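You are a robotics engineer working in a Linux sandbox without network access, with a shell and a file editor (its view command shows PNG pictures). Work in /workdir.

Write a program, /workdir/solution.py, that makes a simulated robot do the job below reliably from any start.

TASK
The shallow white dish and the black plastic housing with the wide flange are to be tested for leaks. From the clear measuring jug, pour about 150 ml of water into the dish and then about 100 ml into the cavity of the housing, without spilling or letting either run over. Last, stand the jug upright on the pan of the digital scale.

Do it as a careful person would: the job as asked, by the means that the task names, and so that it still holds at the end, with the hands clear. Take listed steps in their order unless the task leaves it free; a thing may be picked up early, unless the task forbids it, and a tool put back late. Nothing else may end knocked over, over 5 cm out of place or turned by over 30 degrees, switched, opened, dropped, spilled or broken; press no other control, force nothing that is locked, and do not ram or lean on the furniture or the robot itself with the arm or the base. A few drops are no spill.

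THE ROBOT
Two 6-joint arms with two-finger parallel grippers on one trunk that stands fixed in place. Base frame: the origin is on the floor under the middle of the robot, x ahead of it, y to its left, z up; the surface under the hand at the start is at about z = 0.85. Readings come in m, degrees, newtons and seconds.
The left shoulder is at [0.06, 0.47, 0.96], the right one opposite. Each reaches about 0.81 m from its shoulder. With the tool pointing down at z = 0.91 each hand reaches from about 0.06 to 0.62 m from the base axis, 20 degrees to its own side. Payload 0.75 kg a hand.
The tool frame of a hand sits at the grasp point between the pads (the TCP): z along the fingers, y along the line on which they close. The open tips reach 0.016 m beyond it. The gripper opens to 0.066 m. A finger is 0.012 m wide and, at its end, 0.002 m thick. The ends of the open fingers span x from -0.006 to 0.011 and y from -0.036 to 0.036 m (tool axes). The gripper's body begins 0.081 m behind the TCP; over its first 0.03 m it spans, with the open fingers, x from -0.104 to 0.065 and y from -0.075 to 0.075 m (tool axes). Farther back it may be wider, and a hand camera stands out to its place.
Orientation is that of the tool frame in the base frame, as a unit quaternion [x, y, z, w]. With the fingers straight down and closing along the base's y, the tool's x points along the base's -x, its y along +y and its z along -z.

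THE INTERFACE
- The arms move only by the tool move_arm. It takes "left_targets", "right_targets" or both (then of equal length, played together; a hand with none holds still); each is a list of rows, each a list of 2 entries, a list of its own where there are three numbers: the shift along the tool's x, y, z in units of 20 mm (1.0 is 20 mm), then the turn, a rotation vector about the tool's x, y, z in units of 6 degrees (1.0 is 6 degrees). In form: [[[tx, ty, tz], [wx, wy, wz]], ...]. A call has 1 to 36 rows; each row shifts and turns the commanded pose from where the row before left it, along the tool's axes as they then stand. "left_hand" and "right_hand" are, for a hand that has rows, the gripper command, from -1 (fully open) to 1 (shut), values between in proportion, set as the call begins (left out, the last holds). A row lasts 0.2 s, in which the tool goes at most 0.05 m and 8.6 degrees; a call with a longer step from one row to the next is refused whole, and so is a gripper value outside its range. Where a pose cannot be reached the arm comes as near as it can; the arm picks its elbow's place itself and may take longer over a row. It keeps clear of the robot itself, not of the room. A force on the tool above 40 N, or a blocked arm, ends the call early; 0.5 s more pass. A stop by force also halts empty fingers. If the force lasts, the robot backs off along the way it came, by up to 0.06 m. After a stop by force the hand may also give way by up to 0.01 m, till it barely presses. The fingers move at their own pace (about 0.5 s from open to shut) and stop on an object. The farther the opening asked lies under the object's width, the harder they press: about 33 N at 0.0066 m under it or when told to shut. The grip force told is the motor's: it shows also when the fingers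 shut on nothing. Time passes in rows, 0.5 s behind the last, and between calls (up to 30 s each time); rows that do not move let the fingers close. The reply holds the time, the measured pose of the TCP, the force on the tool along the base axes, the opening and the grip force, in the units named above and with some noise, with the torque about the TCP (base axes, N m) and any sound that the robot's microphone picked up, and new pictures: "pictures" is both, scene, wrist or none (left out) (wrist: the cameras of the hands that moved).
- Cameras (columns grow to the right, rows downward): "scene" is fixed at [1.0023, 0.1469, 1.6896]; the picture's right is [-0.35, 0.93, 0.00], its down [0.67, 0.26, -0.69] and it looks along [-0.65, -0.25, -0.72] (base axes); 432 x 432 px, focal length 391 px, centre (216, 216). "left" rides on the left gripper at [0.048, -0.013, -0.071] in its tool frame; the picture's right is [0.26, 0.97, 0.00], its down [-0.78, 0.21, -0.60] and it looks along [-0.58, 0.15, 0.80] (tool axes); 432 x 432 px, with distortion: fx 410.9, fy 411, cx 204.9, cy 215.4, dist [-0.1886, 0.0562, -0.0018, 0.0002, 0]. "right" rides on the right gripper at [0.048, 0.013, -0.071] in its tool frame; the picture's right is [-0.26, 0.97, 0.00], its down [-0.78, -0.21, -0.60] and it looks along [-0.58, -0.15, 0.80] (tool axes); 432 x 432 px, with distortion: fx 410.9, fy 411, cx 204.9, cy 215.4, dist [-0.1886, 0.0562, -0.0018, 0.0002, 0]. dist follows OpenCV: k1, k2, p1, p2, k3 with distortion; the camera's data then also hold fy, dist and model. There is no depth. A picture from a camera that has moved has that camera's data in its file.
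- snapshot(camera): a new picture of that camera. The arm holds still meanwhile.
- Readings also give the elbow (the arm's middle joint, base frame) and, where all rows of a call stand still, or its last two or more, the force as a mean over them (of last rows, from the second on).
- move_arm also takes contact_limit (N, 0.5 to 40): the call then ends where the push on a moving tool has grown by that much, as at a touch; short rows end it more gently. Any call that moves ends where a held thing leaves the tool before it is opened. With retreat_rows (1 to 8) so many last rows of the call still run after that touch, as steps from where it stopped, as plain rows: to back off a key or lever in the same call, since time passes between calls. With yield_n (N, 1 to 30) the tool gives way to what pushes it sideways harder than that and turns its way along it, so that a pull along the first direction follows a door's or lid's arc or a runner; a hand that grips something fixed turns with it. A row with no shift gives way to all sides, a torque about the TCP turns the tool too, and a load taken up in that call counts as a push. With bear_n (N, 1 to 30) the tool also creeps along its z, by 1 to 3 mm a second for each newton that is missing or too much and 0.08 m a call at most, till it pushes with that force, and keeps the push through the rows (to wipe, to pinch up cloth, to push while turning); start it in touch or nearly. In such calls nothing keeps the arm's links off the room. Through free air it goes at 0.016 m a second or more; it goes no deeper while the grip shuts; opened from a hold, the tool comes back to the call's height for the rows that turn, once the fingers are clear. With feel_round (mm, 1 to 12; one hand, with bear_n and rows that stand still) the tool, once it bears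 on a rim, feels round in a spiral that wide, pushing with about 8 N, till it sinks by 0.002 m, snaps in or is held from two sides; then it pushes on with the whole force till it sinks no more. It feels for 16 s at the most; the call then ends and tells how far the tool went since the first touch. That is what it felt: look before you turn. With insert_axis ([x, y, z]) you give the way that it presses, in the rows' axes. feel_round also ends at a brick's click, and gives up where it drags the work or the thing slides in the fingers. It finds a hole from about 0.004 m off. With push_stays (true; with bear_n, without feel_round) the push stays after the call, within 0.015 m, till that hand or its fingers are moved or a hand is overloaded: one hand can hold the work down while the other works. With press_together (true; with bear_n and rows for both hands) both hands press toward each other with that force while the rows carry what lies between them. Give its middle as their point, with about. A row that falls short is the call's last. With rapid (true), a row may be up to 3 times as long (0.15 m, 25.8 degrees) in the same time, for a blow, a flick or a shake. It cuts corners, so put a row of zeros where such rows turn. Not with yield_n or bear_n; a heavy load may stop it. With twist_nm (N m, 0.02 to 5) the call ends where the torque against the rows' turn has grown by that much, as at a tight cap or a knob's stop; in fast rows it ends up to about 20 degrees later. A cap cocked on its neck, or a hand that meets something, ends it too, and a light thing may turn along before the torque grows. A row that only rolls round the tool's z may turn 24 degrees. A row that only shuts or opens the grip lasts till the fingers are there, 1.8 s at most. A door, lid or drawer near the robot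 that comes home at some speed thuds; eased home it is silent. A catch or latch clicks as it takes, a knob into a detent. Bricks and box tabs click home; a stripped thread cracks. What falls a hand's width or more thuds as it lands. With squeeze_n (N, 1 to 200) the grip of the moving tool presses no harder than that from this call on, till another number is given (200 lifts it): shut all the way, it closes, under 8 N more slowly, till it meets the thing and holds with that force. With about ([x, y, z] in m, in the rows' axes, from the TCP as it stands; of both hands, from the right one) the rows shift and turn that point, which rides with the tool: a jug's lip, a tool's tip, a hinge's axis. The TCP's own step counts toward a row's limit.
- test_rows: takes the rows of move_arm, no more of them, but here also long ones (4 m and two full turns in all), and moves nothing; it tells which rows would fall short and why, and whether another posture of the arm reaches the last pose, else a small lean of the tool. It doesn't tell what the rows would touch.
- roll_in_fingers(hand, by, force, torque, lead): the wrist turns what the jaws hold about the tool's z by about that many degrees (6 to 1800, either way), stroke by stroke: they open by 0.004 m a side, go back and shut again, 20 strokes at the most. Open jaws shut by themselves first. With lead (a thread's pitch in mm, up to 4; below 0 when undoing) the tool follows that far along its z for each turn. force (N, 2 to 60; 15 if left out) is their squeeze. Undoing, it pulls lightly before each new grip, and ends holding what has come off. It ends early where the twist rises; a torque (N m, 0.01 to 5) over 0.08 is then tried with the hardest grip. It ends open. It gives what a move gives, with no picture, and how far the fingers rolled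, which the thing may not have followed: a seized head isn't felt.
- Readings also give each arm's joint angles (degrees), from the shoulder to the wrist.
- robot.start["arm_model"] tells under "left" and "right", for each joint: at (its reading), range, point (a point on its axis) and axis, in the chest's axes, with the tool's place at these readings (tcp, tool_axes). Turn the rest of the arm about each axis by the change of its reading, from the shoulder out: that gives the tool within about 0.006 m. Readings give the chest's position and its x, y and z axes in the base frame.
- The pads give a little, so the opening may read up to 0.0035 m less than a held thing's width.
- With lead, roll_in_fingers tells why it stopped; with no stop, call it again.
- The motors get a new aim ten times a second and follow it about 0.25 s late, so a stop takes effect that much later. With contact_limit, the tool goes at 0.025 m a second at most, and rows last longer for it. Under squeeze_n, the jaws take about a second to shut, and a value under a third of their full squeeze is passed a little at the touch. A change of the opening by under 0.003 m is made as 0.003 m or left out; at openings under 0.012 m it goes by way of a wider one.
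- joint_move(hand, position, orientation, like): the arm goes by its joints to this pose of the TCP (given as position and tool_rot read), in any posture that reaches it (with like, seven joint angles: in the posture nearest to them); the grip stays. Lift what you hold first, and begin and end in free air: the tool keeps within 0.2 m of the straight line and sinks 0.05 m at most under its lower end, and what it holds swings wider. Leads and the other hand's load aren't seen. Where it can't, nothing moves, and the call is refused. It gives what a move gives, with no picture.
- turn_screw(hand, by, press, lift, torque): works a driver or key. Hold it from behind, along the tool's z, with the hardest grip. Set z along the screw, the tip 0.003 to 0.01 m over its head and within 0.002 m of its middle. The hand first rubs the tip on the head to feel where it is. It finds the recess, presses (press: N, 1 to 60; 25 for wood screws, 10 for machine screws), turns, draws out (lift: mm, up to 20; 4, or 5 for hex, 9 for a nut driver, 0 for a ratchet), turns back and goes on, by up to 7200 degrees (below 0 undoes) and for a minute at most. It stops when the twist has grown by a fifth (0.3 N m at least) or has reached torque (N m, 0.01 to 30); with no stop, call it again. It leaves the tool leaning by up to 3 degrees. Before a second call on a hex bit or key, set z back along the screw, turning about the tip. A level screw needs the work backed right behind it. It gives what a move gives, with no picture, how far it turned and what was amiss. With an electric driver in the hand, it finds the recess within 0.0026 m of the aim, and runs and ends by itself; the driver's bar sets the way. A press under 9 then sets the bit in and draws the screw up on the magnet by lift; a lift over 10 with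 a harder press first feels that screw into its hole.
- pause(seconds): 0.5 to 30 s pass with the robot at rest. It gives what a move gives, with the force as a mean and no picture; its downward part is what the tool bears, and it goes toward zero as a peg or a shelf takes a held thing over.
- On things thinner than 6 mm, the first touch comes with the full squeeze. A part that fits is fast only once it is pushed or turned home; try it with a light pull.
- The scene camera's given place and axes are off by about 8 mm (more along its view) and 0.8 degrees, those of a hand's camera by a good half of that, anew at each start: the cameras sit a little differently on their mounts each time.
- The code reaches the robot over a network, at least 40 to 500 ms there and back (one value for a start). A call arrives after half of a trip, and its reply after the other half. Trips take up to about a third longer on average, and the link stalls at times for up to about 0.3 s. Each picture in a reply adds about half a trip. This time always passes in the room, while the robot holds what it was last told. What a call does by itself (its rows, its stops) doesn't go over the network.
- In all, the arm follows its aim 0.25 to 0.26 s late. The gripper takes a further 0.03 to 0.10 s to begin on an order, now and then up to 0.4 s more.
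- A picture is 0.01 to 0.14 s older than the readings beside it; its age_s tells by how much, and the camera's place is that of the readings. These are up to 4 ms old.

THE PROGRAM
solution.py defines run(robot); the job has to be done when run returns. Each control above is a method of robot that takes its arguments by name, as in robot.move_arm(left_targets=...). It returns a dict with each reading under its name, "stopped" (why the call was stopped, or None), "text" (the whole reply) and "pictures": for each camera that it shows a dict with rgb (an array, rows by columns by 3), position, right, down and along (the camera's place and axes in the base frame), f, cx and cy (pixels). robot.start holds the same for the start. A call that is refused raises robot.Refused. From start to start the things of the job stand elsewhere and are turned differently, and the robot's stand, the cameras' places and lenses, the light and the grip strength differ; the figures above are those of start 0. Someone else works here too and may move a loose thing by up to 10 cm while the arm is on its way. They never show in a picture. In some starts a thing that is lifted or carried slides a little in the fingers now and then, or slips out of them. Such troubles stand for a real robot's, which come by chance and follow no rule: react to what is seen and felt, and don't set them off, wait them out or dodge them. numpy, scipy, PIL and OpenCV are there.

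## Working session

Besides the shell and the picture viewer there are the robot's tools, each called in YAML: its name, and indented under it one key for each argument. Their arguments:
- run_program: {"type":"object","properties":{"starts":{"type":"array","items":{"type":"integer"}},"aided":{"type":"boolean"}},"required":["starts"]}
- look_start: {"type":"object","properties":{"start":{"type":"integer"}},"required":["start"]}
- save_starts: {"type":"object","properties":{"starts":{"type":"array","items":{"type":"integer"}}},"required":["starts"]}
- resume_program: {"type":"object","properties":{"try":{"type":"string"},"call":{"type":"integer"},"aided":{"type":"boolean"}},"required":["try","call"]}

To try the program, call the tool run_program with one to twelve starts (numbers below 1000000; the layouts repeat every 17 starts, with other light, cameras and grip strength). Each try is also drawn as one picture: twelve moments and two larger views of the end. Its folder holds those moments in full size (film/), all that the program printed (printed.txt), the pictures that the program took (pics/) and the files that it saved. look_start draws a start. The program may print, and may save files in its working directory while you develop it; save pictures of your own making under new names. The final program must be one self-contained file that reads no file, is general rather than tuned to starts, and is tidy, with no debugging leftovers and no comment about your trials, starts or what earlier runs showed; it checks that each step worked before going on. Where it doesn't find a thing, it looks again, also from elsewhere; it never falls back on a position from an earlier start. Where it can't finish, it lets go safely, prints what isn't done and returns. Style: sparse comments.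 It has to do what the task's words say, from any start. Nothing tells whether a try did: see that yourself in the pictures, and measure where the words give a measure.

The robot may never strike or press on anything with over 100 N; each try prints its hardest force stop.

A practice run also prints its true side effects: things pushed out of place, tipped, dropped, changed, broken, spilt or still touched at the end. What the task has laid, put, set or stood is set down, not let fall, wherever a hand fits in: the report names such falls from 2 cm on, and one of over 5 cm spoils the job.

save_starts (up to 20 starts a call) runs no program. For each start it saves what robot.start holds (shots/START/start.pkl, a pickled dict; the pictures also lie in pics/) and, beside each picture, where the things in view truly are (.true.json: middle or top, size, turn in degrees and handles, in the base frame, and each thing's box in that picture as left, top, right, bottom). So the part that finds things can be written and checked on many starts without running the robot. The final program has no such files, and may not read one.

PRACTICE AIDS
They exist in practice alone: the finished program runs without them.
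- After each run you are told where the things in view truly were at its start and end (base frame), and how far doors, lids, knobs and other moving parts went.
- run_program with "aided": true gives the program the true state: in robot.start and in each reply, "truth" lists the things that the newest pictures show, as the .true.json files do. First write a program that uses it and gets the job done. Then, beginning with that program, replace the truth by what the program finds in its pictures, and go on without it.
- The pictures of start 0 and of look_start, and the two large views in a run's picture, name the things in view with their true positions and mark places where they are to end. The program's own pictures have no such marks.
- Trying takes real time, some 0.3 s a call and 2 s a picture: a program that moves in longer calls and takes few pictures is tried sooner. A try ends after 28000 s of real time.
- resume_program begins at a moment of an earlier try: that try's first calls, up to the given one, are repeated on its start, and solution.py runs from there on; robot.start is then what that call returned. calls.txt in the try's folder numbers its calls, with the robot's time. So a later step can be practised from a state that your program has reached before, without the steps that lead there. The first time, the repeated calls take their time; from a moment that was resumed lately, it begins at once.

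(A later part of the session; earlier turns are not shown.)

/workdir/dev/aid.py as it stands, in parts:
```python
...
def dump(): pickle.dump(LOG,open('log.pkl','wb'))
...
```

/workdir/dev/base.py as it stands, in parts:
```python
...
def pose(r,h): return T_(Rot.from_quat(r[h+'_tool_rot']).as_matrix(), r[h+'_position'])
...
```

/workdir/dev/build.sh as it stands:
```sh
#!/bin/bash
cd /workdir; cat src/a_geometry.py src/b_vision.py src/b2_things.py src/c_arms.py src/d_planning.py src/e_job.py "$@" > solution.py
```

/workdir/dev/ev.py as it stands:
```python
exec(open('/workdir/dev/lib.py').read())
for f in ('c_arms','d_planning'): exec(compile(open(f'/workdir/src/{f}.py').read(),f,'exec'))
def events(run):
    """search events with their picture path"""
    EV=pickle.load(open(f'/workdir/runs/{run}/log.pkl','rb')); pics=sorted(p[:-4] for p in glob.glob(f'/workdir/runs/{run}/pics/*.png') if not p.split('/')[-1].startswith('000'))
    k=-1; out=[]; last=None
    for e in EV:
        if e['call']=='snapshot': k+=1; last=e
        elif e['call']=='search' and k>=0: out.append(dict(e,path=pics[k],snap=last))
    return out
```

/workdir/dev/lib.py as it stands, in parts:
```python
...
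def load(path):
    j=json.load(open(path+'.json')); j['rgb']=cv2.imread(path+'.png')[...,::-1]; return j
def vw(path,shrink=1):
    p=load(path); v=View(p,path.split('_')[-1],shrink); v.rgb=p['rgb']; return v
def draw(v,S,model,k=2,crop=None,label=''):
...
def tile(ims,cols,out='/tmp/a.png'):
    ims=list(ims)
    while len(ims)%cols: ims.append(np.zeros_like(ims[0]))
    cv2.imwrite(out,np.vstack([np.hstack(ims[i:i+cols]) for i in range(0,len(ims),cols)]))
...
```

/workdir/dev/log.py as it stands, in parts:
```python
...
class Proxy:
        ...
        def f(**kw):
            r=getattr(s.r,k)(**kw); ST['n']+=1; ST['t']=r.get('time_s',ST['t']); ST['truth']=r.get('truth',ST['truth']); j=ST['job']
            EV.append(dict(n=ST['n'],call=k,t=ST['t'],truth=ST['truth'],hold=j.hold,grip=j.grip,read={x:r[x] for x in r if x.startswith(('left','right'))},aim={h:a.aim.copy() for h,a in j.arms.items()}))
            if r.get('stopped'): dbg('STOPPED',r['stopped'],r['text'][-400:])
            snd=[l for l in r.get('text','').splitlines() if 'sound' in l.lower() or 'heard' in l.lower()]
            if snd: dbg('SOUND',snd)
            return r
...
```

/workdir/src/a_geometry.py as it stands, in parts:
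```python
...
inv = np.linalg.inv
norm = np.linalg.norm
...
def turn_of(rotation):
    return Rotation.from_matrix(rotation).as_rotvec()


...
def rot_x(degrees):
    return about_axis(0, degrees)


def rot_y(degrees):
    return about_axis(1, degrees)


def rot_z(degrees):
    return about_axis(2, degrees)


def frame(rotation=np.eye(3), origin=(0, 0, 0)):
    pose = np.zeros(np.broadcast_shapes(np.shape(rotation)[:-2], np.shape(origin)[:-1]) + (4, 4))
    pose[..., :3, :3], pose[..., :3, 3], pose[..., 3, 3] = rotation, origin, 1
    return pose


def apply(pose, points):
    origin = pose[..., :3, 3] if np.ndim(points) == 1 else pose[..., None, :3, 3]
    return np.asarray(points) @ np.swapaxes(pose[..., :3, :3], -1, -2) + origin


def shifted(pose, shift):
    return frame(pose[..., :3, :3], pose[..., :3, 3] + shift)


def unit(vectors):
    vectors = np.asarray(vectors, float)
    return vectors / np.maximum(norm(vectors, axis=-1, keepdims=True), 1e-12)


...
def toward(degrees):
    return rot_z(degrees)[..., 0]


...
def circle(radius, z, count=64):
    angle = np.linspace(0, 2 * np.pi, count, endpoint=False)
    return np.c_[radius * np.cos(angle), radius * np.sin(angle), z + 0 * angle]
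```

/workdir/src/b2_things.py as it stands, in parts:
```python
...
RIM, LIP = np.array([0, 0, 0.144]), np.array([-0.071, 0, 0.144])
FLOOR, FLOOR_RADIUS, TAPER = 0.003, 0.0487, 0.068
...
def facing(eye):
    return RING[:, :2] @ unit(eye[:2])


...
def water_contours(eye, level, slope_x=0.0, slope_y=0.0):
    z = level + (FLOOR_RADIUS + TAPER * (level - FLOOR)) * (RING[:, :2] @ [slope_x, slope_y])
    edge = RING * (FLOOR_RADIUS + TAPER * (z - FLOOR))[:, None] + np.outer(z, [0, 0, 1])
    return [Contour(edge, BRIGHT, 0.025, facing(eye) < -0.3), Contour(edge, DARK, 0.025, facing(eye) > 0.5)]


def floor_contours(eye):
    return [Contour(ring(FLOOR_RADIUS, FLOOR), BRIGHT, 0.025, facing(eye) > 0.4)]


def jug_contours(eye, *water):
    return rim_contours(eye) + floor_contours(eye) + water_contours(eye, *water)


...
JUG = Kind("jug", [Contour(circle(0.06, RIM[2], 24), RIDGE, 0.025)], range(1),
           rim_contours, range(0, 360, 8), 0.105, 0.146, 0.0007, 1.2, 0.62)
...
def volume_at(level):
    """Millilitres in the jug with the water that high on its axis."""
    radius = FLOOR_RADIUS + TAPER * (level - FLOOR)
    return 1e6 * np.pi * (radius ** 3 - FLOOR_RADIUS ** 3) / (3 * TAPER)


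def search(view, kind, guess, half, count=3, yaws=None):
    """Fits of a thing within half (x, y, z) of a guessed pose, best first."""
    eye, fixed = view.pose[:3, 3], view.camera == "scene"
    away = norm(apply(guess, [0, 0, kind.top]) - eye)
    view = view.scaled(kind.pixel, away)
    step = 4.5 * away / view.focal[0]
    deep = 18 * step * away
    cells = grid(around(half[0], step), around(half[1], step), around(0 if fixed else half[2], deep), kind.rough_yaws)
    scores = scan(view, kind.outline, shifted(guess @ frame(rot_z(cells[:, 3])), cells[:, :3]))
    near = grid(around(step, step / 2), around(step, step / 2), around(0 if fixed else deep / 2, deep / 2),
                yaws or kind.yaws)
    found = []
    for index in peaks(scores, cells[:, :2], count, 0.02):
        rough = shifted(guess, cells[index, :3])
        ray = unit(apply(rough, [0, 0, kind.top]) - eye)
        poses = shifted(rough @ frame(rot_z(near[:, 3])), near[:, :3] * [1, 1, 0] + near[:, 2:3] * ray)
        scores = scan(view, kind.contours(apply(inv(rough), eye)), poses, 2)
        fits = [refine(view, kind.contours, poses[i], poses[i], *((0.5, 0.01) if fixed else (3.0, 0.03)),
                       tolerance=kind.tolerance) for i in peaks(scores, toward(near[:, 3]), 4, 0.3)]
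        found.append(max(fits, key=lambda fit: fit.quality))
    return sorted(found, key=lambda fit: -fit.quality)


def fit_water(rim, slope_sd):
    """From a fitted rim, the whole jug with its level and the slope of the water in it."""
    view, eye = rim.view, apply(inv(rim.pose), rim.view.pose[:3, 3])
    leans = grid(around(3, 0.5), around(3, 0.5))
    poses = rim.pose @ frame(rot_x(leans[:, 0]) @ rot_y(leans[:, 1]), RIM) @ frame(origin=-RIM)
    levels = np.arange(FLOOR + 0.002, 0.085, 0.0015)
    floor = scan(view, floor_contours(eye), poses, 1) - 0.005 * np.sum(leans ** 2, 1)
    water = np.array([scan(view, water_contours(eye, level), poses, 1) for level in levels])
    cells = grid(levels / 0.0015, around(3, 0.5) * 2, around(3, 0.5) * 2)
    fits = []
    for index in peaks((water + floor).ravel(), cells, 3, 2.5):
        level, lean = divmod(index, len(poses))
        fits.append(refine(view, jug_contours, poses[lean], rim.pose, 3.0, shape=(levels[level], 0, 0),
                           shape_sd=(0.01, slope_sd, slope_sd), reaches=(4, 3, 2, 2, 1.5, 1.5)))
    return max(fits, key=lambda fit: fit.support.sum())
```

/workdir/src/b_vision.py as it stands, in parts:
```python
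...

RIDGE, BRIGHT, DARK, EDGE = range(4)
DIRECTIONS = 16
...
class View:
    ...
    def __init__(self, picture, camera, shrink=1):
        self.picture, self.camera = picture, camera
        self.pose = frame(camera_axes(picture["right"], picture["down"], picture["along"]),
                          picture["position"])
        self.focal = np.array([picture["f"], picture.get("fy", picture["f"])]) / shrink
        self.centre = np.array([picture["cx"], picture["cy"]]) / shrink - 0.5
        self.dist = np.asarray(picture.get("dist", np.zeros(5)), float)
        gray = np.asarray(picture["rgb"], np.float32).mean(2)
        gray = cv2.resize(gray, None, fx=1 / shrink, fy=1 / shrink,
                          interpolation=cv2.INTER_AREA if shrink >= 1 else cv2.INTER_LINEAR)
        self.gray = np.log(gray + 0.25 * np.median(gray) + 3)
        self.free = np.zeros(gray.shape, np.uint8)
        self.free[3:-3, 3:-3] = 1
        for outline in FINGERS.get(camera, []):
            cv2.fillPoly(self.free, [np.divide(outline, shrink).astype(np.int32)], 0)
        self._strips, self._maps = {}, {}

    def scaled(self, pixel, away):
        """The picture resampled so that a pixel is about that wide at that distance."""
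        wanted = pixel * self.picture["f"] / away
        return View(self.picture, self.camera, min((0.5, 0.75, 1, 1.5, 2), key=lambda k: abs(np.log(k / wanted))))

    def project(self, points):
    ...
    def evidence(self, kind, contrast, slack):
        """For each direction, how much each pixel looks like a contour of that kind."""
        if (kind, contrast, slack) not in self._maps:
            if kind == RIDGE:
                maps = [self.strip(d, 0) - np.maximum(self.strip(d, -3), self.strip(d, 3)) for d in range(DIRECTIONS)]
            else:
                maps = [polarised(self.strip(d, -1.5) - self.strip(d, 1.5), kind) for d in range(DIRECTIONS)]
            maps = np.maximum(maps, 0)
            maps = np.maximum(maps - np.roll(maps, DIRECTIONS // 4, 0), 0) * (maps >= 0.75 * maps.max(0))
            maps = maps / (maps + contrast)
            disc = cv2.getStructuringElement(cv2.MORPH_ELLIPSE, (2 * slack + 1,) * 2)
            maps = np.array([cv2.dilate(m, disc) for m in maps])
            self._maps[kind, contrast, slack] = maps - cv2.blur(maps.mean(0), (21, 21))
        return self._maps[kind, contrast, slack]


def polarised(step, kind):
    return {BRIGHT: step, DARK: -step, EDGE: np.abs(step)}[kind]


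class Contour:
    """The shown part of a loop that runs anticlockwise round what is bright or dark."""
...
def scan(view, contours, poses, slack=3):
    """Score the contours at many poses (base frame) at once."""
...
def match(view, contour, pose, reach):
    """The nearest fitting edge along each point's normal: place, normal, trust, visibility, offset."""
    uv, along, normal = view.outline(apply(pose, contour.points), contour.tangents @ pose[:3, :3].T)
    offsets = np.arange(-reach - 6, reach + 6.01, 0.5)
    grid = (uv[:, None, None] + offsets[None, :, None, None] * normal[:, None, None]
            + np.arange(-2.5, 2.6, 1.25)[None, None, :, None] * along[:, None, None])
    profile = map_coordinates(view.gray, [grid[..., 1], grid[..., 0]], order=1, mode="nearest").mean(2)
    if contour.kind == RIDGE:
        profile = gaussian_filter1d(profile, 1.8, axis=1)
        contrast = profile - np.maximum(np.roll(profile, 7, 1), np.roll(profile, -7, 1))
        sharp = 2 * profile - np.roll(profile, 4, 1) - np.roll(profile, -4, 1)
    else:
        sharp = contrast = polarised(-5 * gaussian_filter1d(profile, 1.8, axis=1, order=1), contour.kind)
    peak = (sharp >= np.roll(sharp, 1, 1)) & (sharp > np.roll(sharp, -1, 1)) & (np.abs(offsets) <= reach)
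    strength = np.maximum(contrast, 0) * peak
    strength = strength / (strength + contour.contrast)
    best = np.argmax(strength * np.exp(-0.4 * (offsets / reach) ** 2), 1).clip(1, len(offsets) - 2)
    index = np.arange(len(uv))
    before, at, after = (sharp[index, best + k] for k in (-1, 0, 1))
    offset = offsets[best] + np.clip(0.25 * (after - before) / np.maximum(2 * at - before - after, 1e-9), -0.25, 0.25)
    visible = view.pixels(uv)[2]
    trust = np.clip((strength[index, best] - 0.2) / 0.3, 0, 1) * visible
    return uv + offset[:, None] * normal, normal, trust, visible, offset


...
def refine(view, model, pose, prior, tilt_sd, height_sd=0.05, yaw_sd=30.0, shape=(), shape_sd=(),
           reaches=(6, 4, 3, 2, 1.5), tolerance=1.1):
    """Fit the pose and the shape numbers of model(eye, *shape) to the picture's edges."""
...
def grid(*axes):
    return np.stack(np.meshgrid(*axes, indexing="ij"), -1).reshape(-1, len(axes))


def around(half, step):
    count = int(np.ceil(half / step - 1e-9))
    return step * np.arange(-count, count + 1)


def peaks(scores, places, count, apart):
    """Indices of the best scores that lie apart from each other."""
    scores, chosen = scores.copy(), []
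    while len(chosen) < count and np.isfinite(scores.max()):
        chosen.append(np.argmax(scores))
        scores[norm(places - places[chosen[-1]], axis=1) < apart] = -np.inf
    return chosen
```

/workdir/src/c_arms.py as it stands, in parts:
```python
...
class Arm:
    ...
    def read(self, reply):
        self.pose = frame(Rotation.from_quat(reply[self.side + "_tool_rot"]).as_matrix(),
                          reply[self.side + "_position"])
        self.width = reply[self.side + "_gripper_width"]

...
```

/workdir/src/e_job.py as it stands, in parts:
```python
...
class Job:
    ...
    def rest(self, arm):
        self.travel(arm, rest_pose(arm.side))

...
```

View /tmp/a.png

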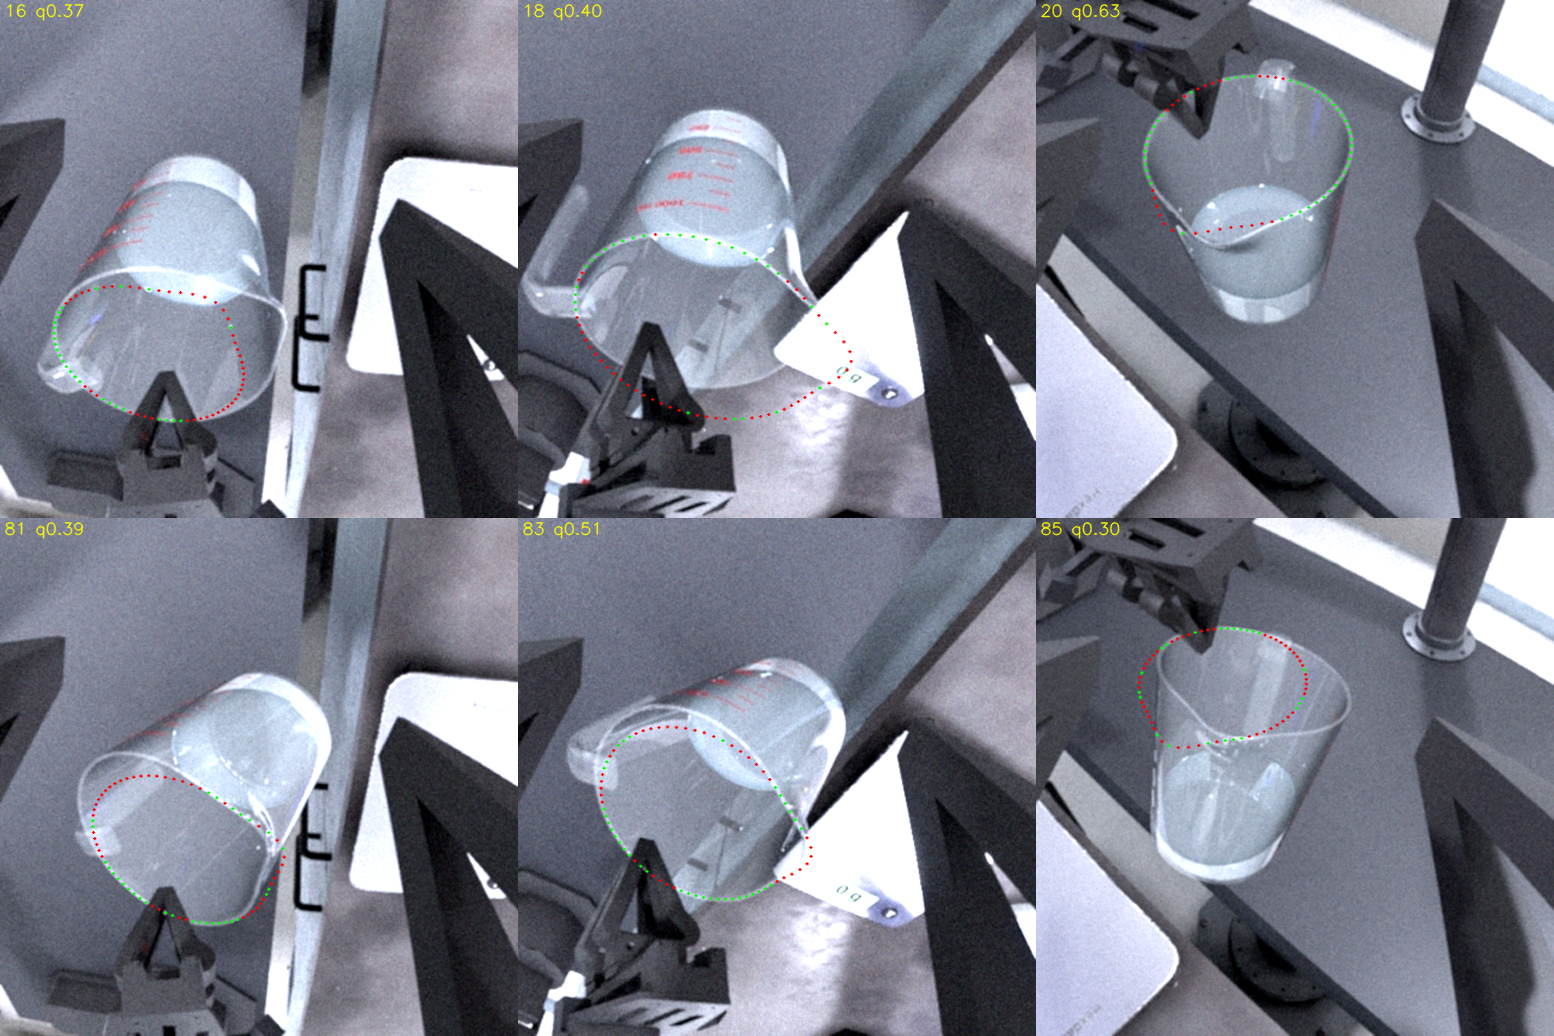

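```bash
cd /workdir && python3 - <<'E'
s=open('src/b2_things.py').read()
a=s.index('def search('); b=s.index('def fit_water(')
s=s[:a]+'''def varied(pose, top, cells):
    """Poses shifted by the first three columns, then yawed and leant about their top by the rest."""
    pivot = frame(origin=[0, 0, top])
    turns = frame(rot_x(cells[:, 4]) @ rot_y(cells[:, 5]) @ rot_z(cells[:, 3]))
    return shifted(pose @ pivot @ turns @ inv(pivot), cells[:, :3])


def search(view, kind, guess, half, count=3, yaws=None, lean=0):
    """Fits of a thing within half (x, y, z) and lean degrees of a guessed pose, best first."""
    eye, free = view.pose[:3, 3], view.camera != "scene"
    away = norm(apply(guess, [0, 0, kind.top]) - eye)
    view = view.scaled(kind.pixel, away)
    step = 4.5 * away / view.focal[0]
    deep = 18 * step * away
    cells = grid(around(half[0], step), around(half[1], step), around(free * half[2], deep),
                 kind.rough_yaws, around(lean, 5), around(lean, 5))
    roughs = varied(guess, kind.top, cells)
    near = grid(around(step, step / 2), around(step, step / 2), around(free * deep / 2, deep / 2),
                yaws or kind.yaws, *[around(min(lean, 3), 3)] * 2)
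    found = []
    for rough in roughs[peaks(scan(view, kind.outline, roughs), cells * [1, 1, 0.6, 0, 0.002, 0.002], count, 0.02)]:
        ray = unit(apply(rough, [0, 0, kind.top]) - eye)
        poses = shifted(varied(rough, kind.top, near * [1, 1, 0, 1, 1, 1]), near[:, 2:3] * ray)
        scores = scan(view, kind.contours(apply(inv(rough), eye)), poses, 2)
        fits = [refine(view, kind.contours, pose, pose, *((3.0, 0.03) if free else (0.5, 0.01)),
                       tolerance=kind.tolerance) for pose in poses[peaks(scores, toward(near[:, 3]), 4, 0.15)]]
        found.append(max(fits, key=lambda fit: fit.quality))
    return sorted(found, key=lambda fit: -fit.quality)


'''+s[b:]
open('src/b2_things.py','w').write(s)
E
cat > /tmp/w.py <<'E'
exec(open('/workdir/dev/ev.py').read())
np.set_printoptions(precision=1)
for run in ('009_start5','009_start12'):
  for e in events(run):
    if e['kind']=='jug' and e['count']==2 and e['n']<140:
        t=time.time(); v=vw(e['path']); R=search(v,JUG,e['guess'],(0.04,0.04,0.03),4,range(-24,25,8),10); t1=time.time()-t; f=fit_water(R[0],0.15)
        print(e['n'],e['path'][-8:],'q0 %.2f'%e['q'],[round(float(r.quality),2) for r in R],'V %.1f'%volume_at(f.shape[0]),np.degrees(f.shape[1:]),np.round(f.support*100),'off',1000*(apply(f.pose,RIM)-apply(e['guess'],RIM)),'rot',np.degrees(turn_of(e['guess'][:3,:3].T@f.pose[:3,:3])),'%.1f %.1f'%(t1,time.time()-t))
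E
python3 /tmp/w.py
```

```text
16 021_left q0 0.37 [0.72, 0.72, 0.71, 0.48] V 346.0 [-2.9  2.5] [72. 89. 72. 92.] off [-25.5   0.9  19.2] rot [ -4.5  -9.1 -11.5] 0.9 1.1
18 023_left q0 0.40 [0.66, 0.64, 0.51, 0.39] V 344.7 [-2.6  2.3] [ 65. 100.  76.  92.] off [-26.8   4.    7.3] rot [ -5.6  -8.4 -12.2] 0.8 1.0
20 026_left q0 0.63 [0.79, 0.77, 0.46, 0.41] V 348.3 [-3.3  3.1] [77. 81. 93. 95.] off [ 14.1 -11.5  40. ] rot [ 0.1 -8.  -8.5] 0.6 0.8
33 043_left q0 0.81 [0.81, 0.8, 0.8, 0.73] V 247.3 [ 3.1 -1.6] [ 78.  89.  79. 100.] off [-27.5   0.5  17.1] rot [ -0.1  -2.8 -11.7] 0.8 1.0
45 058_left q0 0.89 [0.89, 0.89, 0.88, 0.52] V 239.1 [ 7.3 -2.3] [89. 85. 61. 71.] off [-30.6   1.   10.3] rot [  4.1   2.9 -13. ] 0.8 1.0
57 073_left q0 0.86 [0.87, 0.87, 0.51, 0.47] V 240.3 [ 8.4 -4.3] [87. 85. 59. 75.] off [-30.6   0.9   6.3] rot [  4.9   2.7 -12.6] 0.8 1.0
69 088_left q0 0.87 [0.87, 0.87, 0.58, 0.5] V 241.7 [ 7.5 -4.2] [87. 85. 69. 71.] off [-30.3   0.7   6.2] rot [  5.2   3.1 -12.1] 0.8 1.0
81 102_left q0 0.39 [0.83, 0.82, 0.82, 0.52] V 189.1 [ 1.3 -1.1] [82. 67. 46. 42.] off [-31.5   0.5   3. ] rot [ 10.4  10.4 -13.4] 0.8 1.0
83 104_left q0 0.51 [0.81, 0.5, 0.38, 0.36] V 307.8 [ 7.1 -0.6] [64. 85. 44. 42.] off [-33.1   3.3  -8.4] rot [  9.4  12.  -12.8] 0.8 1.0
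85 106_left q0 0.30 [0.87, 0.87, 0.58, 0.48] V 86.3 [-2.6  1. ] [87. 81. 56. 46.] off [  7.3 -14.4  25.7] rot [14.2 12.5 -9.6] 0.6 0.8
93 115_left q0 0.36 [0.79, 0.56, 0.53, 0.29] V 297.5 [ 4.1 -0.4] [77. 70. 54. 34.] off [-31.7   0.5   2.3] rot [ 10.5  10.  -13.6] 0.8 1.0
95 117_left q0 0.48 [0.79, 0.47, 0.46, 0.36] V 263.4 [2.2 1.7] [78. 81. 37. 21.] off [-33.5   3.3 -10.5] rot [  9.6  11.3 -12. ] 0.7 1.0
97 120_left q0 0.36 [0.9, 0.9, 0.62, 0.46] V 105.7 [-2.1 -3.9] [90. 81. 30. 54.] off [  7.9 -14.9  20.7] rot [14.3 11.4 -9.3] 0.6 0.8
104 127_left q0 0.42 [0.81, 0.81, 0.81, 0.53] V 209.1 [1.2 3.8] [81. 63. 46. 51.] off [-32.2   0.4   2.3] rot [ 10.4   9.8 -13. ] 0.8 1.0
106 129_left q0 0.44 [0.86, 0.86, 0.85, 0.48] V 302.6 [ 6.  -3.6] [82. 96. 48. 33.] off [-34.1   2.8 -11.1] rot [  9.6  11.1 -12. ] 0.7 1.0
108 132_left q0 0.38 [0.88, 0.88, 0.49, 0.36] V 124.6 [ 1.3 -2.3] [89. 81. 39. 46.] off [  8.4 -15.9  21. ] rot [14.5 11.4 -8.9] 0.6 0.8
115 139_left q0 0.37 [0.82, 0.64, 0.56, 0.56] V 185.5 [ 0.2 -2.4] [82. 56. 42. 43.] off [-31.8   0.5   2.2] rot [ 10.4   9.7 -13.1] 0.7 1.0
117 141_left q0 0.48 [0.83, 0.82, 0.56, 0.5] V 303.9 [ 4.5 -4.8] [84. 88. 42. 38.] off [-33.7   3.2 -10.6] rot [  9.4  10.7 -12.2] 0.7 0.9
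119 144_left q0 0.34 [0.89, 0.89, 0.89, 0.89] V 117.8 [-0.3 -3.1] [88. 85. 40. 54.] off [  8.7 -15.3  20.6] rot [14.3 11.  -8.8] 0.6 0.8
126 151_left q0 0.48 [0.85, 0.85, 0.85, 0.52] V 310.6 [  2.8 -11.1] [84. 78. 69. 23.] off [-31.3   0.1   0.8] rot [  8.2   6.3 -13.1] 0.7 0.9
128 153_left q0 0.47 [0.76, 0.51, 0.48, 0.43] V 247.4 [ 9.  -8.5] [77. 85. 55. 76.] off [-33.    2.6 -12.5] rot [  7.1   7.4 -12.2] 0.8 1.0
130 155_left q0 0.39 [0.88, 0.88, 0.64, 0.36] V 167.1 [-0.8 -0.2] [87. 69. 37. 47.] off [  9.4 -15.1  20.2] rot [12.4  8.  -8.4] 0.6 0.8
137 163_left q0 0.89 [0.89, 0.89, 0.54, 0.52] V 247.4 [ 8.8 -4.7] [89. 81. 69. 79.] off [-31.1   0.2  -1.5] rot [  5.3   3.2 -12.3] 0.8 1.0
14 018_left q0 0.73 [0.73, 0.51, 0.48, 0.39] V 330.9 [-0.  -0.8] [71. 93. 69. 96.] off [-11.3   8.2   2. ] rot [  0.9   2.3 -10.7] 0.8 1.0
24 032_left q0 0.74 [0.76, 0.76, 0.49, 0.46] V 255.4 [1.8 1.2] [74. 85. 76. 96.] off [-10.6   6.3  -2. ] rot [ -1.    4.2 -10.4] 0.8 1.0
36 048_left q0 0.44 [0.76, 0.73, 0.43, 0.42] V 255.5 [2.6 3. ] [73. 93. 72. 96.] off [ -9.7   7.9 -11.5] rot [-2.8  5.3 -9.6] 0.8 1.0
38 050_left q0 0.88 [0.88, 0.88, 0.88, 0.41] V 256.3 [2.6 3.3] [87. 92. 97. 96.] off [-10.3  10.4  -8.8] rot [ -3.1   5.2 -10.1] 0.8 1.0
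49 065_left q0 0.40 [0.72, 0.72, 0.51, 0.4] V 234.3 [5.1 6.8] [74. 96. 72. 96.] off [ -8.7   8.7 -18.7] rot [ -6.3   8.1 -10. ] 0.8 1.0
51 067_left q0 0.51 [0.86, 0.86, 0.86, 0.56] V 238.1 [5.4 7.2] [ 85.  92.  93. 100.] off [ -8.8  11.1 -16.1] rot [ -6.6   8.  -10. ] 0.8 1.0
53 070_left q0 0.40 [0.62, 0.6, 0.41, 0.39] V 223.3 [4.4 5.5] [59. 92. 66. 92.] off [ -4.8   6.2 -19.5] rot [-5.9  8.3 -9.1] 0.8 1.0
66 086_left q0 0.79 [0.79, 0.78, 0.78, 0.51] V 212.8 [2.8 2.9] [ 79.  96.  93. 100.] off [-10.1   9.6 -25.5] rot [ -4.2   5.7 -10.3] 0.7 0.9
78 101_left q0 0.37 [0.84, 0.84, 0.36, 0.33] V 205.8 [6.8 9.8] [84. 96. 97. 96.] off [-10.6  10.  -30.7] rot [ -8.5   9.2 -10. ] 0.6 0.8
88 112_left q0 0.80 [0.82, 0.8, 0.8, 0.79] V 184.3 [5.7 9. ] [ 78.  96. 100.  96.] off [-10.7   9.8 -30.9] rot [ -7.9   8.6 -10.4] 0.8 1.0
```

```bash
cd /workdir && python3 - <<'E'
s=open('src/b2_things.py').read()
b=s.index('def fit_water(')
s=s[:b]+'''def fit_water(rim, steepest):
    """From a fitted rim, the whole jug with its level and the slope of the water in it."""
    view, eye = rim.view, apply(inv(rim.pose), rim.view.pose[:3, 3])
    leans = grid([0], [0], [0], [0], around(3, 0.5), around(3, 0.5))
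    poses = varied(rim.pose, RIM[2], leans)
    floors = scan(view, floor_contours(eye), poses, 1) - 0.005 * np.sum(leans ** 2, 1)
    levels = np.arange(FLOOR + 0.002, 0.085, 0.0012)
    slopes = grid([0], [0], [0], [0], around(steepest, 2), around(steepest, 2))
    cells = grid(levels, np.tan(np.radians(around(steepest, 2))), np.tan(np.radians(around(steepest, 2))))
    fits = []
    for pose in poses[peaks(floors, leans, 2, 1.2)]:
        water = np.concatenate([scan(view, water_contours(eye, z), varied(pose, z, slopes), 1) for z in levels])
        for level, across, along in cells[peaks(water, cells * [1, 0.04, 0.04], 2, 0.003)]:
            sd = 0.002 + 0.01 * steepest
            fits.append(refine(view, jug_contours, pose, rim.pose, 3.0, shape=(level, -along, across),
                               shape_sd=(0.01, sd, sd), reaches=(3, 3, 2, 2, 1.5, 1.5)))
    return max(fits, key=lambda fit: fit.support.sum())
'''
open('src/b2_things.py','w').write(s)
E
cat > /tmp/w.py <<'E'
exec(open('/workdir/dev/ev.py').read())
np.set_printoptions(precision=1)
import os
cache=pickle.load(open('/tmp/rims.pkl','rb')) if os.path.exists('/tmp/rims.pkl') else {}
for run in ('009_start5','009_start12'):
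  for e in events(run):
    if e['kind']=='jug' and e['count']==2:
        t=time.time(); v=vw(e['path']); r=search(v,JUG,e['guess'],(0.04,0.04,0.03),3,range(-24,25,8),10)[0]; cache[e['path']]=r.pose; f=fit_water(r,16)
        print(e['n'],e['path'][-8:],'q %.2f'%r.quality,'V %.1f'%volume_at(f.shape[0]),np.degrees(f.shape[1:]),np.round(f.support*100),'rot',np.degrees(turn_of(e['guess'][:3,:3].T@f.pose[:3,:3])),'%.1f'%(time.time()-t))
pickle.dump(cache,open('/tmp/rims.pkl','wb'))
E
python3 /tmp/w.py
cat > /tmp/z.py <<'E'
import cv2,numpy as np
def z(p,x,y,w=130,h=75,k=6):
    im=cv2.imread(p)[y:y+h,x:x+w].astype(np.float32); lo,hi=np.percentile(im,[1,97]); return cv2.resize(np.clip((im-lo)/(hi-lo)*255,0,255).astype(np.uint8),None,fx=k,fy=k,interpolation=cv2.INTER_CUBIC)
exec(open('/workdir/dev/ev.py').read())
import pickle
C=pickle.load(open('/tmp/rims.pkl','rb')); ims=[]
for p in ('009_start12/pics/183_right','009_start12/pics/252_right','009_start12/pics/112_left','009_start5/pics/073_left'):
    p='/workdir/runs/'+p; v=vw(p); f=fit_water(refine(v.scaled(0.0007,0.3),rim_contours,C[p],C[p],1,reaches=(2,)),16)
    eye=apply(inv(f.pose),v.pose[:3,3]); Cs=jug_contours(eye,*f.shape); U=[v.project(apply(inv(v.pose)@f.pose,c.points)) for c in Cs]
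    c=U[1].mean(0); x,y=int(c[0]-65),int(c[1]-30); im=z(p+'.png',max(x,0),max(y,0))
    for u in U[1:]:
        for q in u[::2]: cv2.circle(im,(int((q[0]-max(x,0)+.5)*6),int((q[1]-max(y,0)+.5)*6)),2,(0,0,255),-1)
    ims.append(im)
tile(ims,2)
E
python3 /tmp/z.py
```

```text
16 021_left q 0.72 V 346.4 [-2.9  2.7] [72. 89. 72. 93.] rot [ -4.5  -9.1 -11.5] 1.1
18 023_left q 0.66 V 344.8 [-2.6  2.3] [ 67. 100.  72.  92.] rot [ -5.6  -8.4 -12.1] 1.1
20 026_left q 0.79 V 348.3 [-3.4  3.1] [77. 81. 93. 95.] rot [ 0.1 -8.  -8.5] 0.9
33 043_left q 0.81 V 247.1 [ 3.2 -1.7] [ 78.  89.  79. 100.] rot [ -0.1  -2.8 -11.7] 1.1
45 058_left q 0.89 V 251.7 [10.9 -4.1] [89. 89. 59. 79.] rot [  4.1   2.9 -13. ] 1.1
57 073_left q 0.87 V 241.0 [ 9.1 -5.4] [87. 85. 66. 75.] rot [  4.9   2.7 -12.6] 1.1
69 088_left q 0.87 V 242.0 [ 7.7 -4.4] [85. 85. 69. 71.] rot [  5.2   3.1 -12.1] 1.1
81 102_left q 0.83 V 250.8 [ 19.3 -10. ] [82. 62. 61. 71.] rot [ 10.5  10.5 -13.3] 1.1
83 104_left q 0.81 V 252.0 [ 18.5 -10.2] [83. 56. 90. 92.] rot [  9.2  11.2 -13.9] 1.1
85 106_left q 0.87 V 232.3 [ 16.6 -10.8] [87. 81. 39. 96.] rot [14.1 12.5 -9.6] 0.9
93 115_left q 0.79 V 250.8 [19.2 -9.2] [77. 70. 54. 58.] rot [ 10.5  10.  -13.6] 1.1
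95 117_left q 0.79 V 251.5 [18.6 -9.6] [79. 56. 93. 83.] rot [  9.4  10.5 -14.1] 1.1
97 120_left q 0.90 V 226.8 [ 15.5 -12.5] [88. 81. 49. 88.] rot [14.1 11.4 -9.2] 0.9
104 127_left q 0.81 V 249.4 [ 19.1 -11. ] [81. 56. 59. 71.] rot [ 10.5   9.8 -13. ] 1.1
106 129_left q 0.86 V 254.5 [ 18.1 -11.1] [85. 44. 92. 83.] rot [  9.3  10.5 -13.3] 1.1
108 132_left q 0.88 V 250.2 [ 18.  -10.1] [89. 81. 45. 92.] rot [14.5 11.4 -8.9] 0.9
115 139_left q 0.82 V 242.5 [16.  -9.3] [82. 56. 45. 71.] rot [ 10.3   9.6 -13.1] 1.1
117 141_left q 0.83 V 252.2 [ 17.8 -10.6] [83. 52. 87. 92.] rot [  9.1  10.  -13.6] 1.1
119 144_left q 0.89 V 250.2 [18.  -9.6] [88. 85. 45. 96.] rot [14.3 11.  -8.8] 0.9
126 151_left q 0.85 V 241.2 [ 13.7 -10.9] [84. 78. 72. 67.] rot [  8.2   6.3 -13.1] 1.0
128 153_left q 0.76 V 253.1 [14.1 -9. ] [78. 65. 96. 79.] rot [  7.    6.9 -12.8] 1.1
130 155_left q 0.88 V 251.6 [14.1 -8.6] [86. 65. 56. 75.] rot [12.4  7.9 -8.4] 0.9
137 163_left q 0.89 V 247.2 [ 8.9 -4.8] [89. 81. 69. 79.] rot [  5.3   3.2 -12.3] 1.1
146 172_left q 0.84 V 242.9 [ 14.5 -11.3] [84. 77. 69. 68.] rot [ 10.9   7.3 -12.9] 1.1
148 175_left q 0.83 V 260.6 [ 15.3 -11.8] [81. 74. 97. 79.] rot [  9.5   8.2 -12.6] 1.1
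150 177_left q 0.89 V 250.6 [15.3 -9.9] [89. 70. 52. 89.] rot [14.6  9.  -8.8] 0.9
14 018_left q 0.73 V 330.8 [-0.  -0.8] [71. 93. 69. 96.] rot [  0.9   2.3 -10.7] 1.1
24 032_left q 0.76 V 253.0 [1.7 1.9] [74. 85. 76. 96.] rot [ -1.    4.2 -10.4] 1.2
36 048_left q 0.76 V 255.5 [2.7 3. ] [73. 93. 72. 96.] rot [-2.8  5.3 -9.6] 1.2
38 050_left q 0.88 V 256.2 [2.6 3.3] [87. 92. 97. 96.] rot [ -3.1   5.2 -10.1] 1.2
49 065_left q 0.72 V 234.2 [5.2 6.9] [73. 96. 72. 96.] rot [ -6.3   8.1 -10. ] 1.1
51 067_left q 0.86 V 237.9 [5.4 7.2] [ 85.  92.  93. 100.] rot [ -6.6   8.  -10. ] 1.2
53 070_left q 0.62 V 223.2 [4.4 5.6] [59. 92. 66. 92.] rot [-5.9  8.3 -9.1] 1.2
66 086_left q 0.78 V 212.7 [2.8 3. ] [ 79.  96.  93. 100.] rot [ -4.2   5.7 -10.3] 1.1
78 101_left q 0.84 V 205.7 [6.9 9.9] [84. 96. 97. 96.] rot [ -8.5   9.2 -10. ] 1.0
88 112_left q 0.82 V 184.1 [5.7 9.2] [ 78. 100.  97.  96.] rot [ -7.9   8.6 -10.4] 1.1
152 83_right q 0.82 V 167.4 [ 0.1 -2.1] [82. 81. 97. 92.] rot [-2.6  0.7  0.7] 1.2
171 04_right q 0.88 V 129.9 [ 3.9 -4.8] [87. 85. 76. 94.] rot [0.2 3.6 2.2] 1.2
185 20_right q 0.80 V 119.1 [ 5.3 -6.2] [79. 89. 78. 99.] rot [1.3 5.9 8.2] 1.2
198 35_right q 0.79 V 84.1 [ 6.2 -7.2] [ 78.  93.  83. 100.] rot [1.4 6.  8.2] 1.2
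213 52_right q 0.74 V 65.7 [ 5.  -7.5] [ 76.  88.  83. 100.] rot [1.5 6.1 8.3] 1.2
```

View /tmp/a.png

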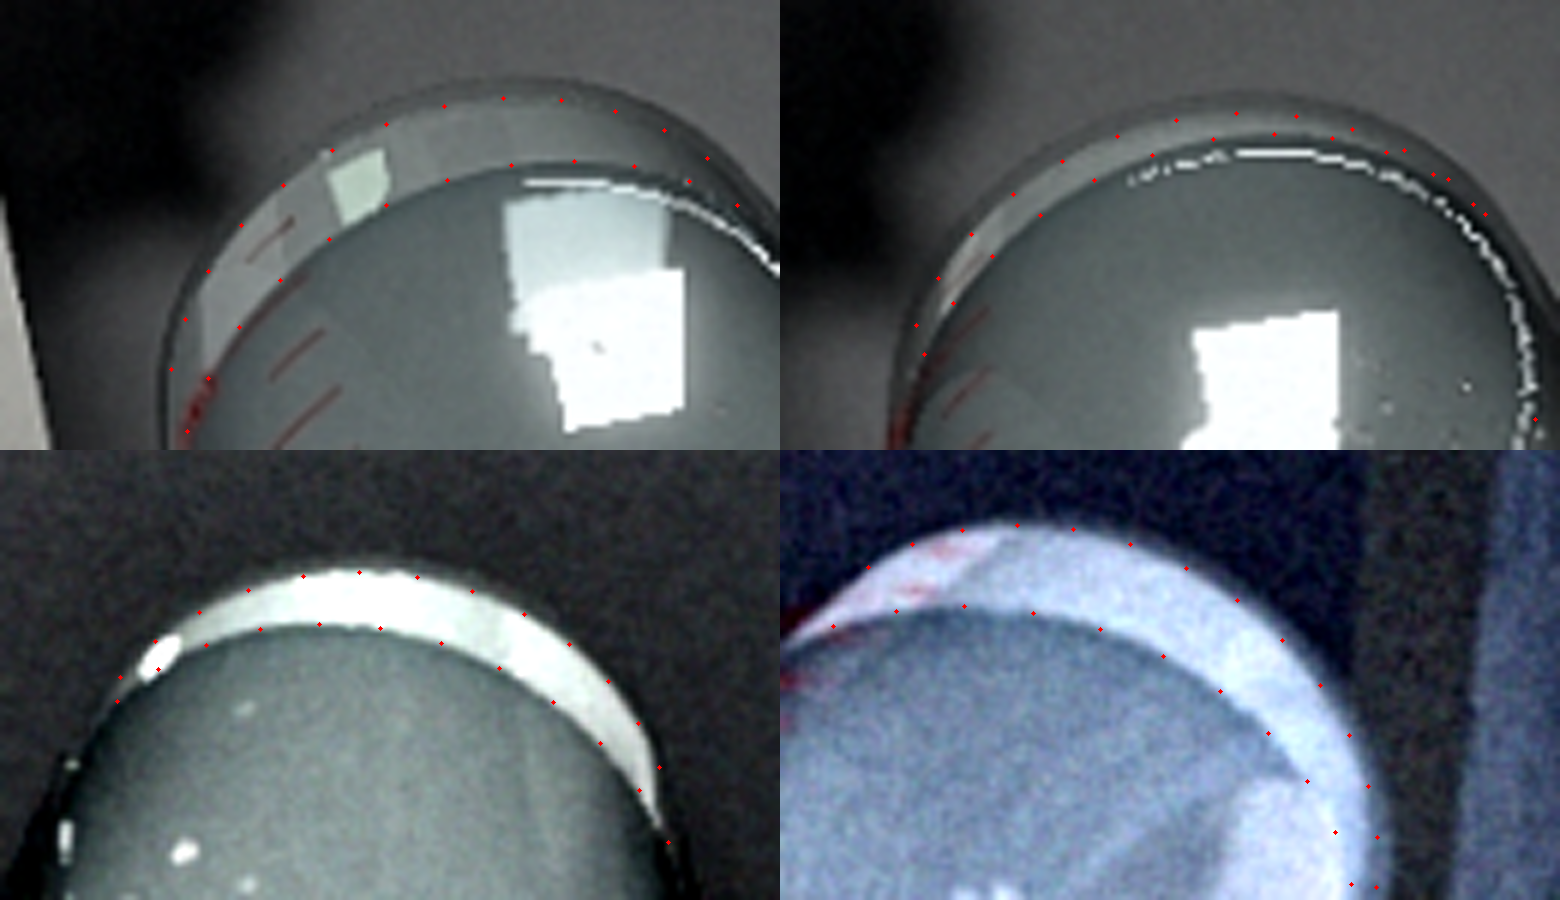

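```bash
cd /workdir && python3 - <<'E'
s=open('src/b_vision.py').read()
s=s.replace("RIDGE, BRIGHT, DARK, EDGE = range(4)","# Contours: a bright line, or the edge of something bright, dark, or bright apart from thin glints.\nRIDGE, BRIGHT, DARK, MATT = range(4)")
s=s.replace("""def polarised(step, kind):
    return {BRIGHT: step, DARK: -step, EDGE: np.abs(step)}[kind]
""","""def polarised(step, kind):
    return -step if kind == DARK else step
""")
s=s.replace("""        self.free = np.zeros(gray.shape, np.uint8)
""","""        self.matt = cv2.morphologyEx(self.gray, cv2.MORPH_OPEN, disc(2))
        self.free = np.zeros(gray.shape, np.uint8)
""")
s=s.replace("""            disc = cv2.getStructuringElement(cv2.MORPH_ELLIPSE, (2 * slack + 1,) * 2)
            maps = np.array([cv2.dilate(m, disc) for m in maps])""","""            maps = np.array([cv2.dilate(m, disc(slack)) for m in maps])""")
s=s.replace("def polarised(","""def disc(radius):
    return cv2.getStructuringElement(cv2.MORPH_ELLIPSE, (2 * radius + 1,) * 2)


def polarised(""")
s=s.replace("""    profile = map_coordinates(view.gray, [grid""","""    picture = view.matt if contour.kind == MATT else view.gray
    profile = map_coordinates(picture, [grid""")
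open('src/b_vision.py','w').write(s)
s=open('src/b2_things.py').read()
s=s.replace("Contour(edge, BRIGHT, 0.025, facing(eye) < -0.3)","Contour(edge, MATT, 0.025, facing(eye) < -0.3)")
open('src/b2_things.py','w').write(s)
E
grep -n EDGE src/*.py
cat > /tmp/w.py <<'E'
exec(open('/workdir/dev/ev.py').read())
np.set_printoptions(precision=1)
C=pickle.load(open('/tmp/rims.pkl','rb')); ims=[]
for p,P in C.items():
    v=vw(p); away=norm(apply(P,RIM)-v.pose[:3,3]); r=refine(v.scaled(0.0007,away),rim_contours,P,P,1,reaches=(2,),tolerance=1.2); f=fit_water(r,16)
    if 'start12' in p or int(p.split('/')[-1][:3])<107: print(p[-9:],'q %.2f'%r.quality,'V %.1f'%volume_at(f.shape[0]),np.degrees(f.shape[1:]),np.round(f.support*100))
    if p[-9:] in ('183_right','252_right','/070_left','/067_left','/073_left','/043_left'): ims.append(draw(v,f,jug_contours,k=2,crop=520,label='%s V%.0f'%(p[-9:],volume_at(f.shape[0]))))
tile(ims,3)
E
python3 /tmp/w.py
```

```text
/021_left q 0.71 V 347.5 [-2.8  2.8] [72. 89. 72. 92.]
/023_left q 0.65 V 346.5 [-2.6  2.6] [ 67. 100.  69.  92.]
/026_left q 0.79 V 348.9 [-3.3  3.1] [ 77.  81. 100.  95.]
/043_left q 0.81 V 248.4 [ 3.4 -1.6] [ 79.  89.  76. 100.]
/058_left q 0.89 V 252.2 [10.9 -3.9] [89. 89. 52. 79.]
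/073_left q 0.87 V 241.3 [ 8.9 -5. ] [87. 85. 59. 75.]
/088_left q 0.87 V 242.1 [ 7.4 -4. ] [85. 85. 79. 70.]
/102_left q 0.82 V 252.2 [ 19.5 -10.1] [82. 62. 59. 71.]
/104_left q 0.80 V 252.3 [ 18.5 -10.2] [83. 56. 85. 92.]
/106_left q 0.87 V 241.2 [ 17.9 -10.3] [87. 81. 31. 96.]
/018_left q 0.73 V 331.2 [ 0.1 -0.8] [71. 93. 66. 96.]
/032_left q 0.76 V 254.4 [1.8 1.4] [74. 85. 77. 96.]
/048_left q 0.72 V 256.6 [2.8 3. ] [73. 93. 72. 96.]
/050_left q 0.88 V 256.5 [2.7 3.3] [ 87.  92. 100.  96.]
/065_left q 0.72 V 234.7 [5.2 6.9] [73. 96. 76. 96.]
/067_left q 0.86 V 238.3 [5.6 7.3] [ 85.  92.  97. 100.]
/070_left q 0.62 V 223.7 [4.4 5.8] [59. 92. 66. 92.]
/086_left q 0.78 V 213.6 [2.8 2.9] [ 79.  96. 100. 100.]
/101_left q 0.84 V 205.9 [ 6.9 10. ] [84. 96. 93. 96.]
/112_left q 0.79 V 184.8 [5.8 9.1] [ 78.  96. 100.  96.]
183_right q 0.82 V 166.2 [ 0.8 -2.7] [81. 85. 83. 92.]
204_right q 0.86 V 125.3 [ 2.9 -4.4] [87. 73. 82. 95.]
220_right q 0.80 V 115.4 [ 4.3 -5.7] [79. 89. 79. 98.]
235_right q 0.79 V 76.5 [ 4.3 -6.2] [ 78.  93.  93. 100.]
252_right q 0.74 V 59.5 [ 3.3 -6.6] [ 76.  88.  79. 100.]
```

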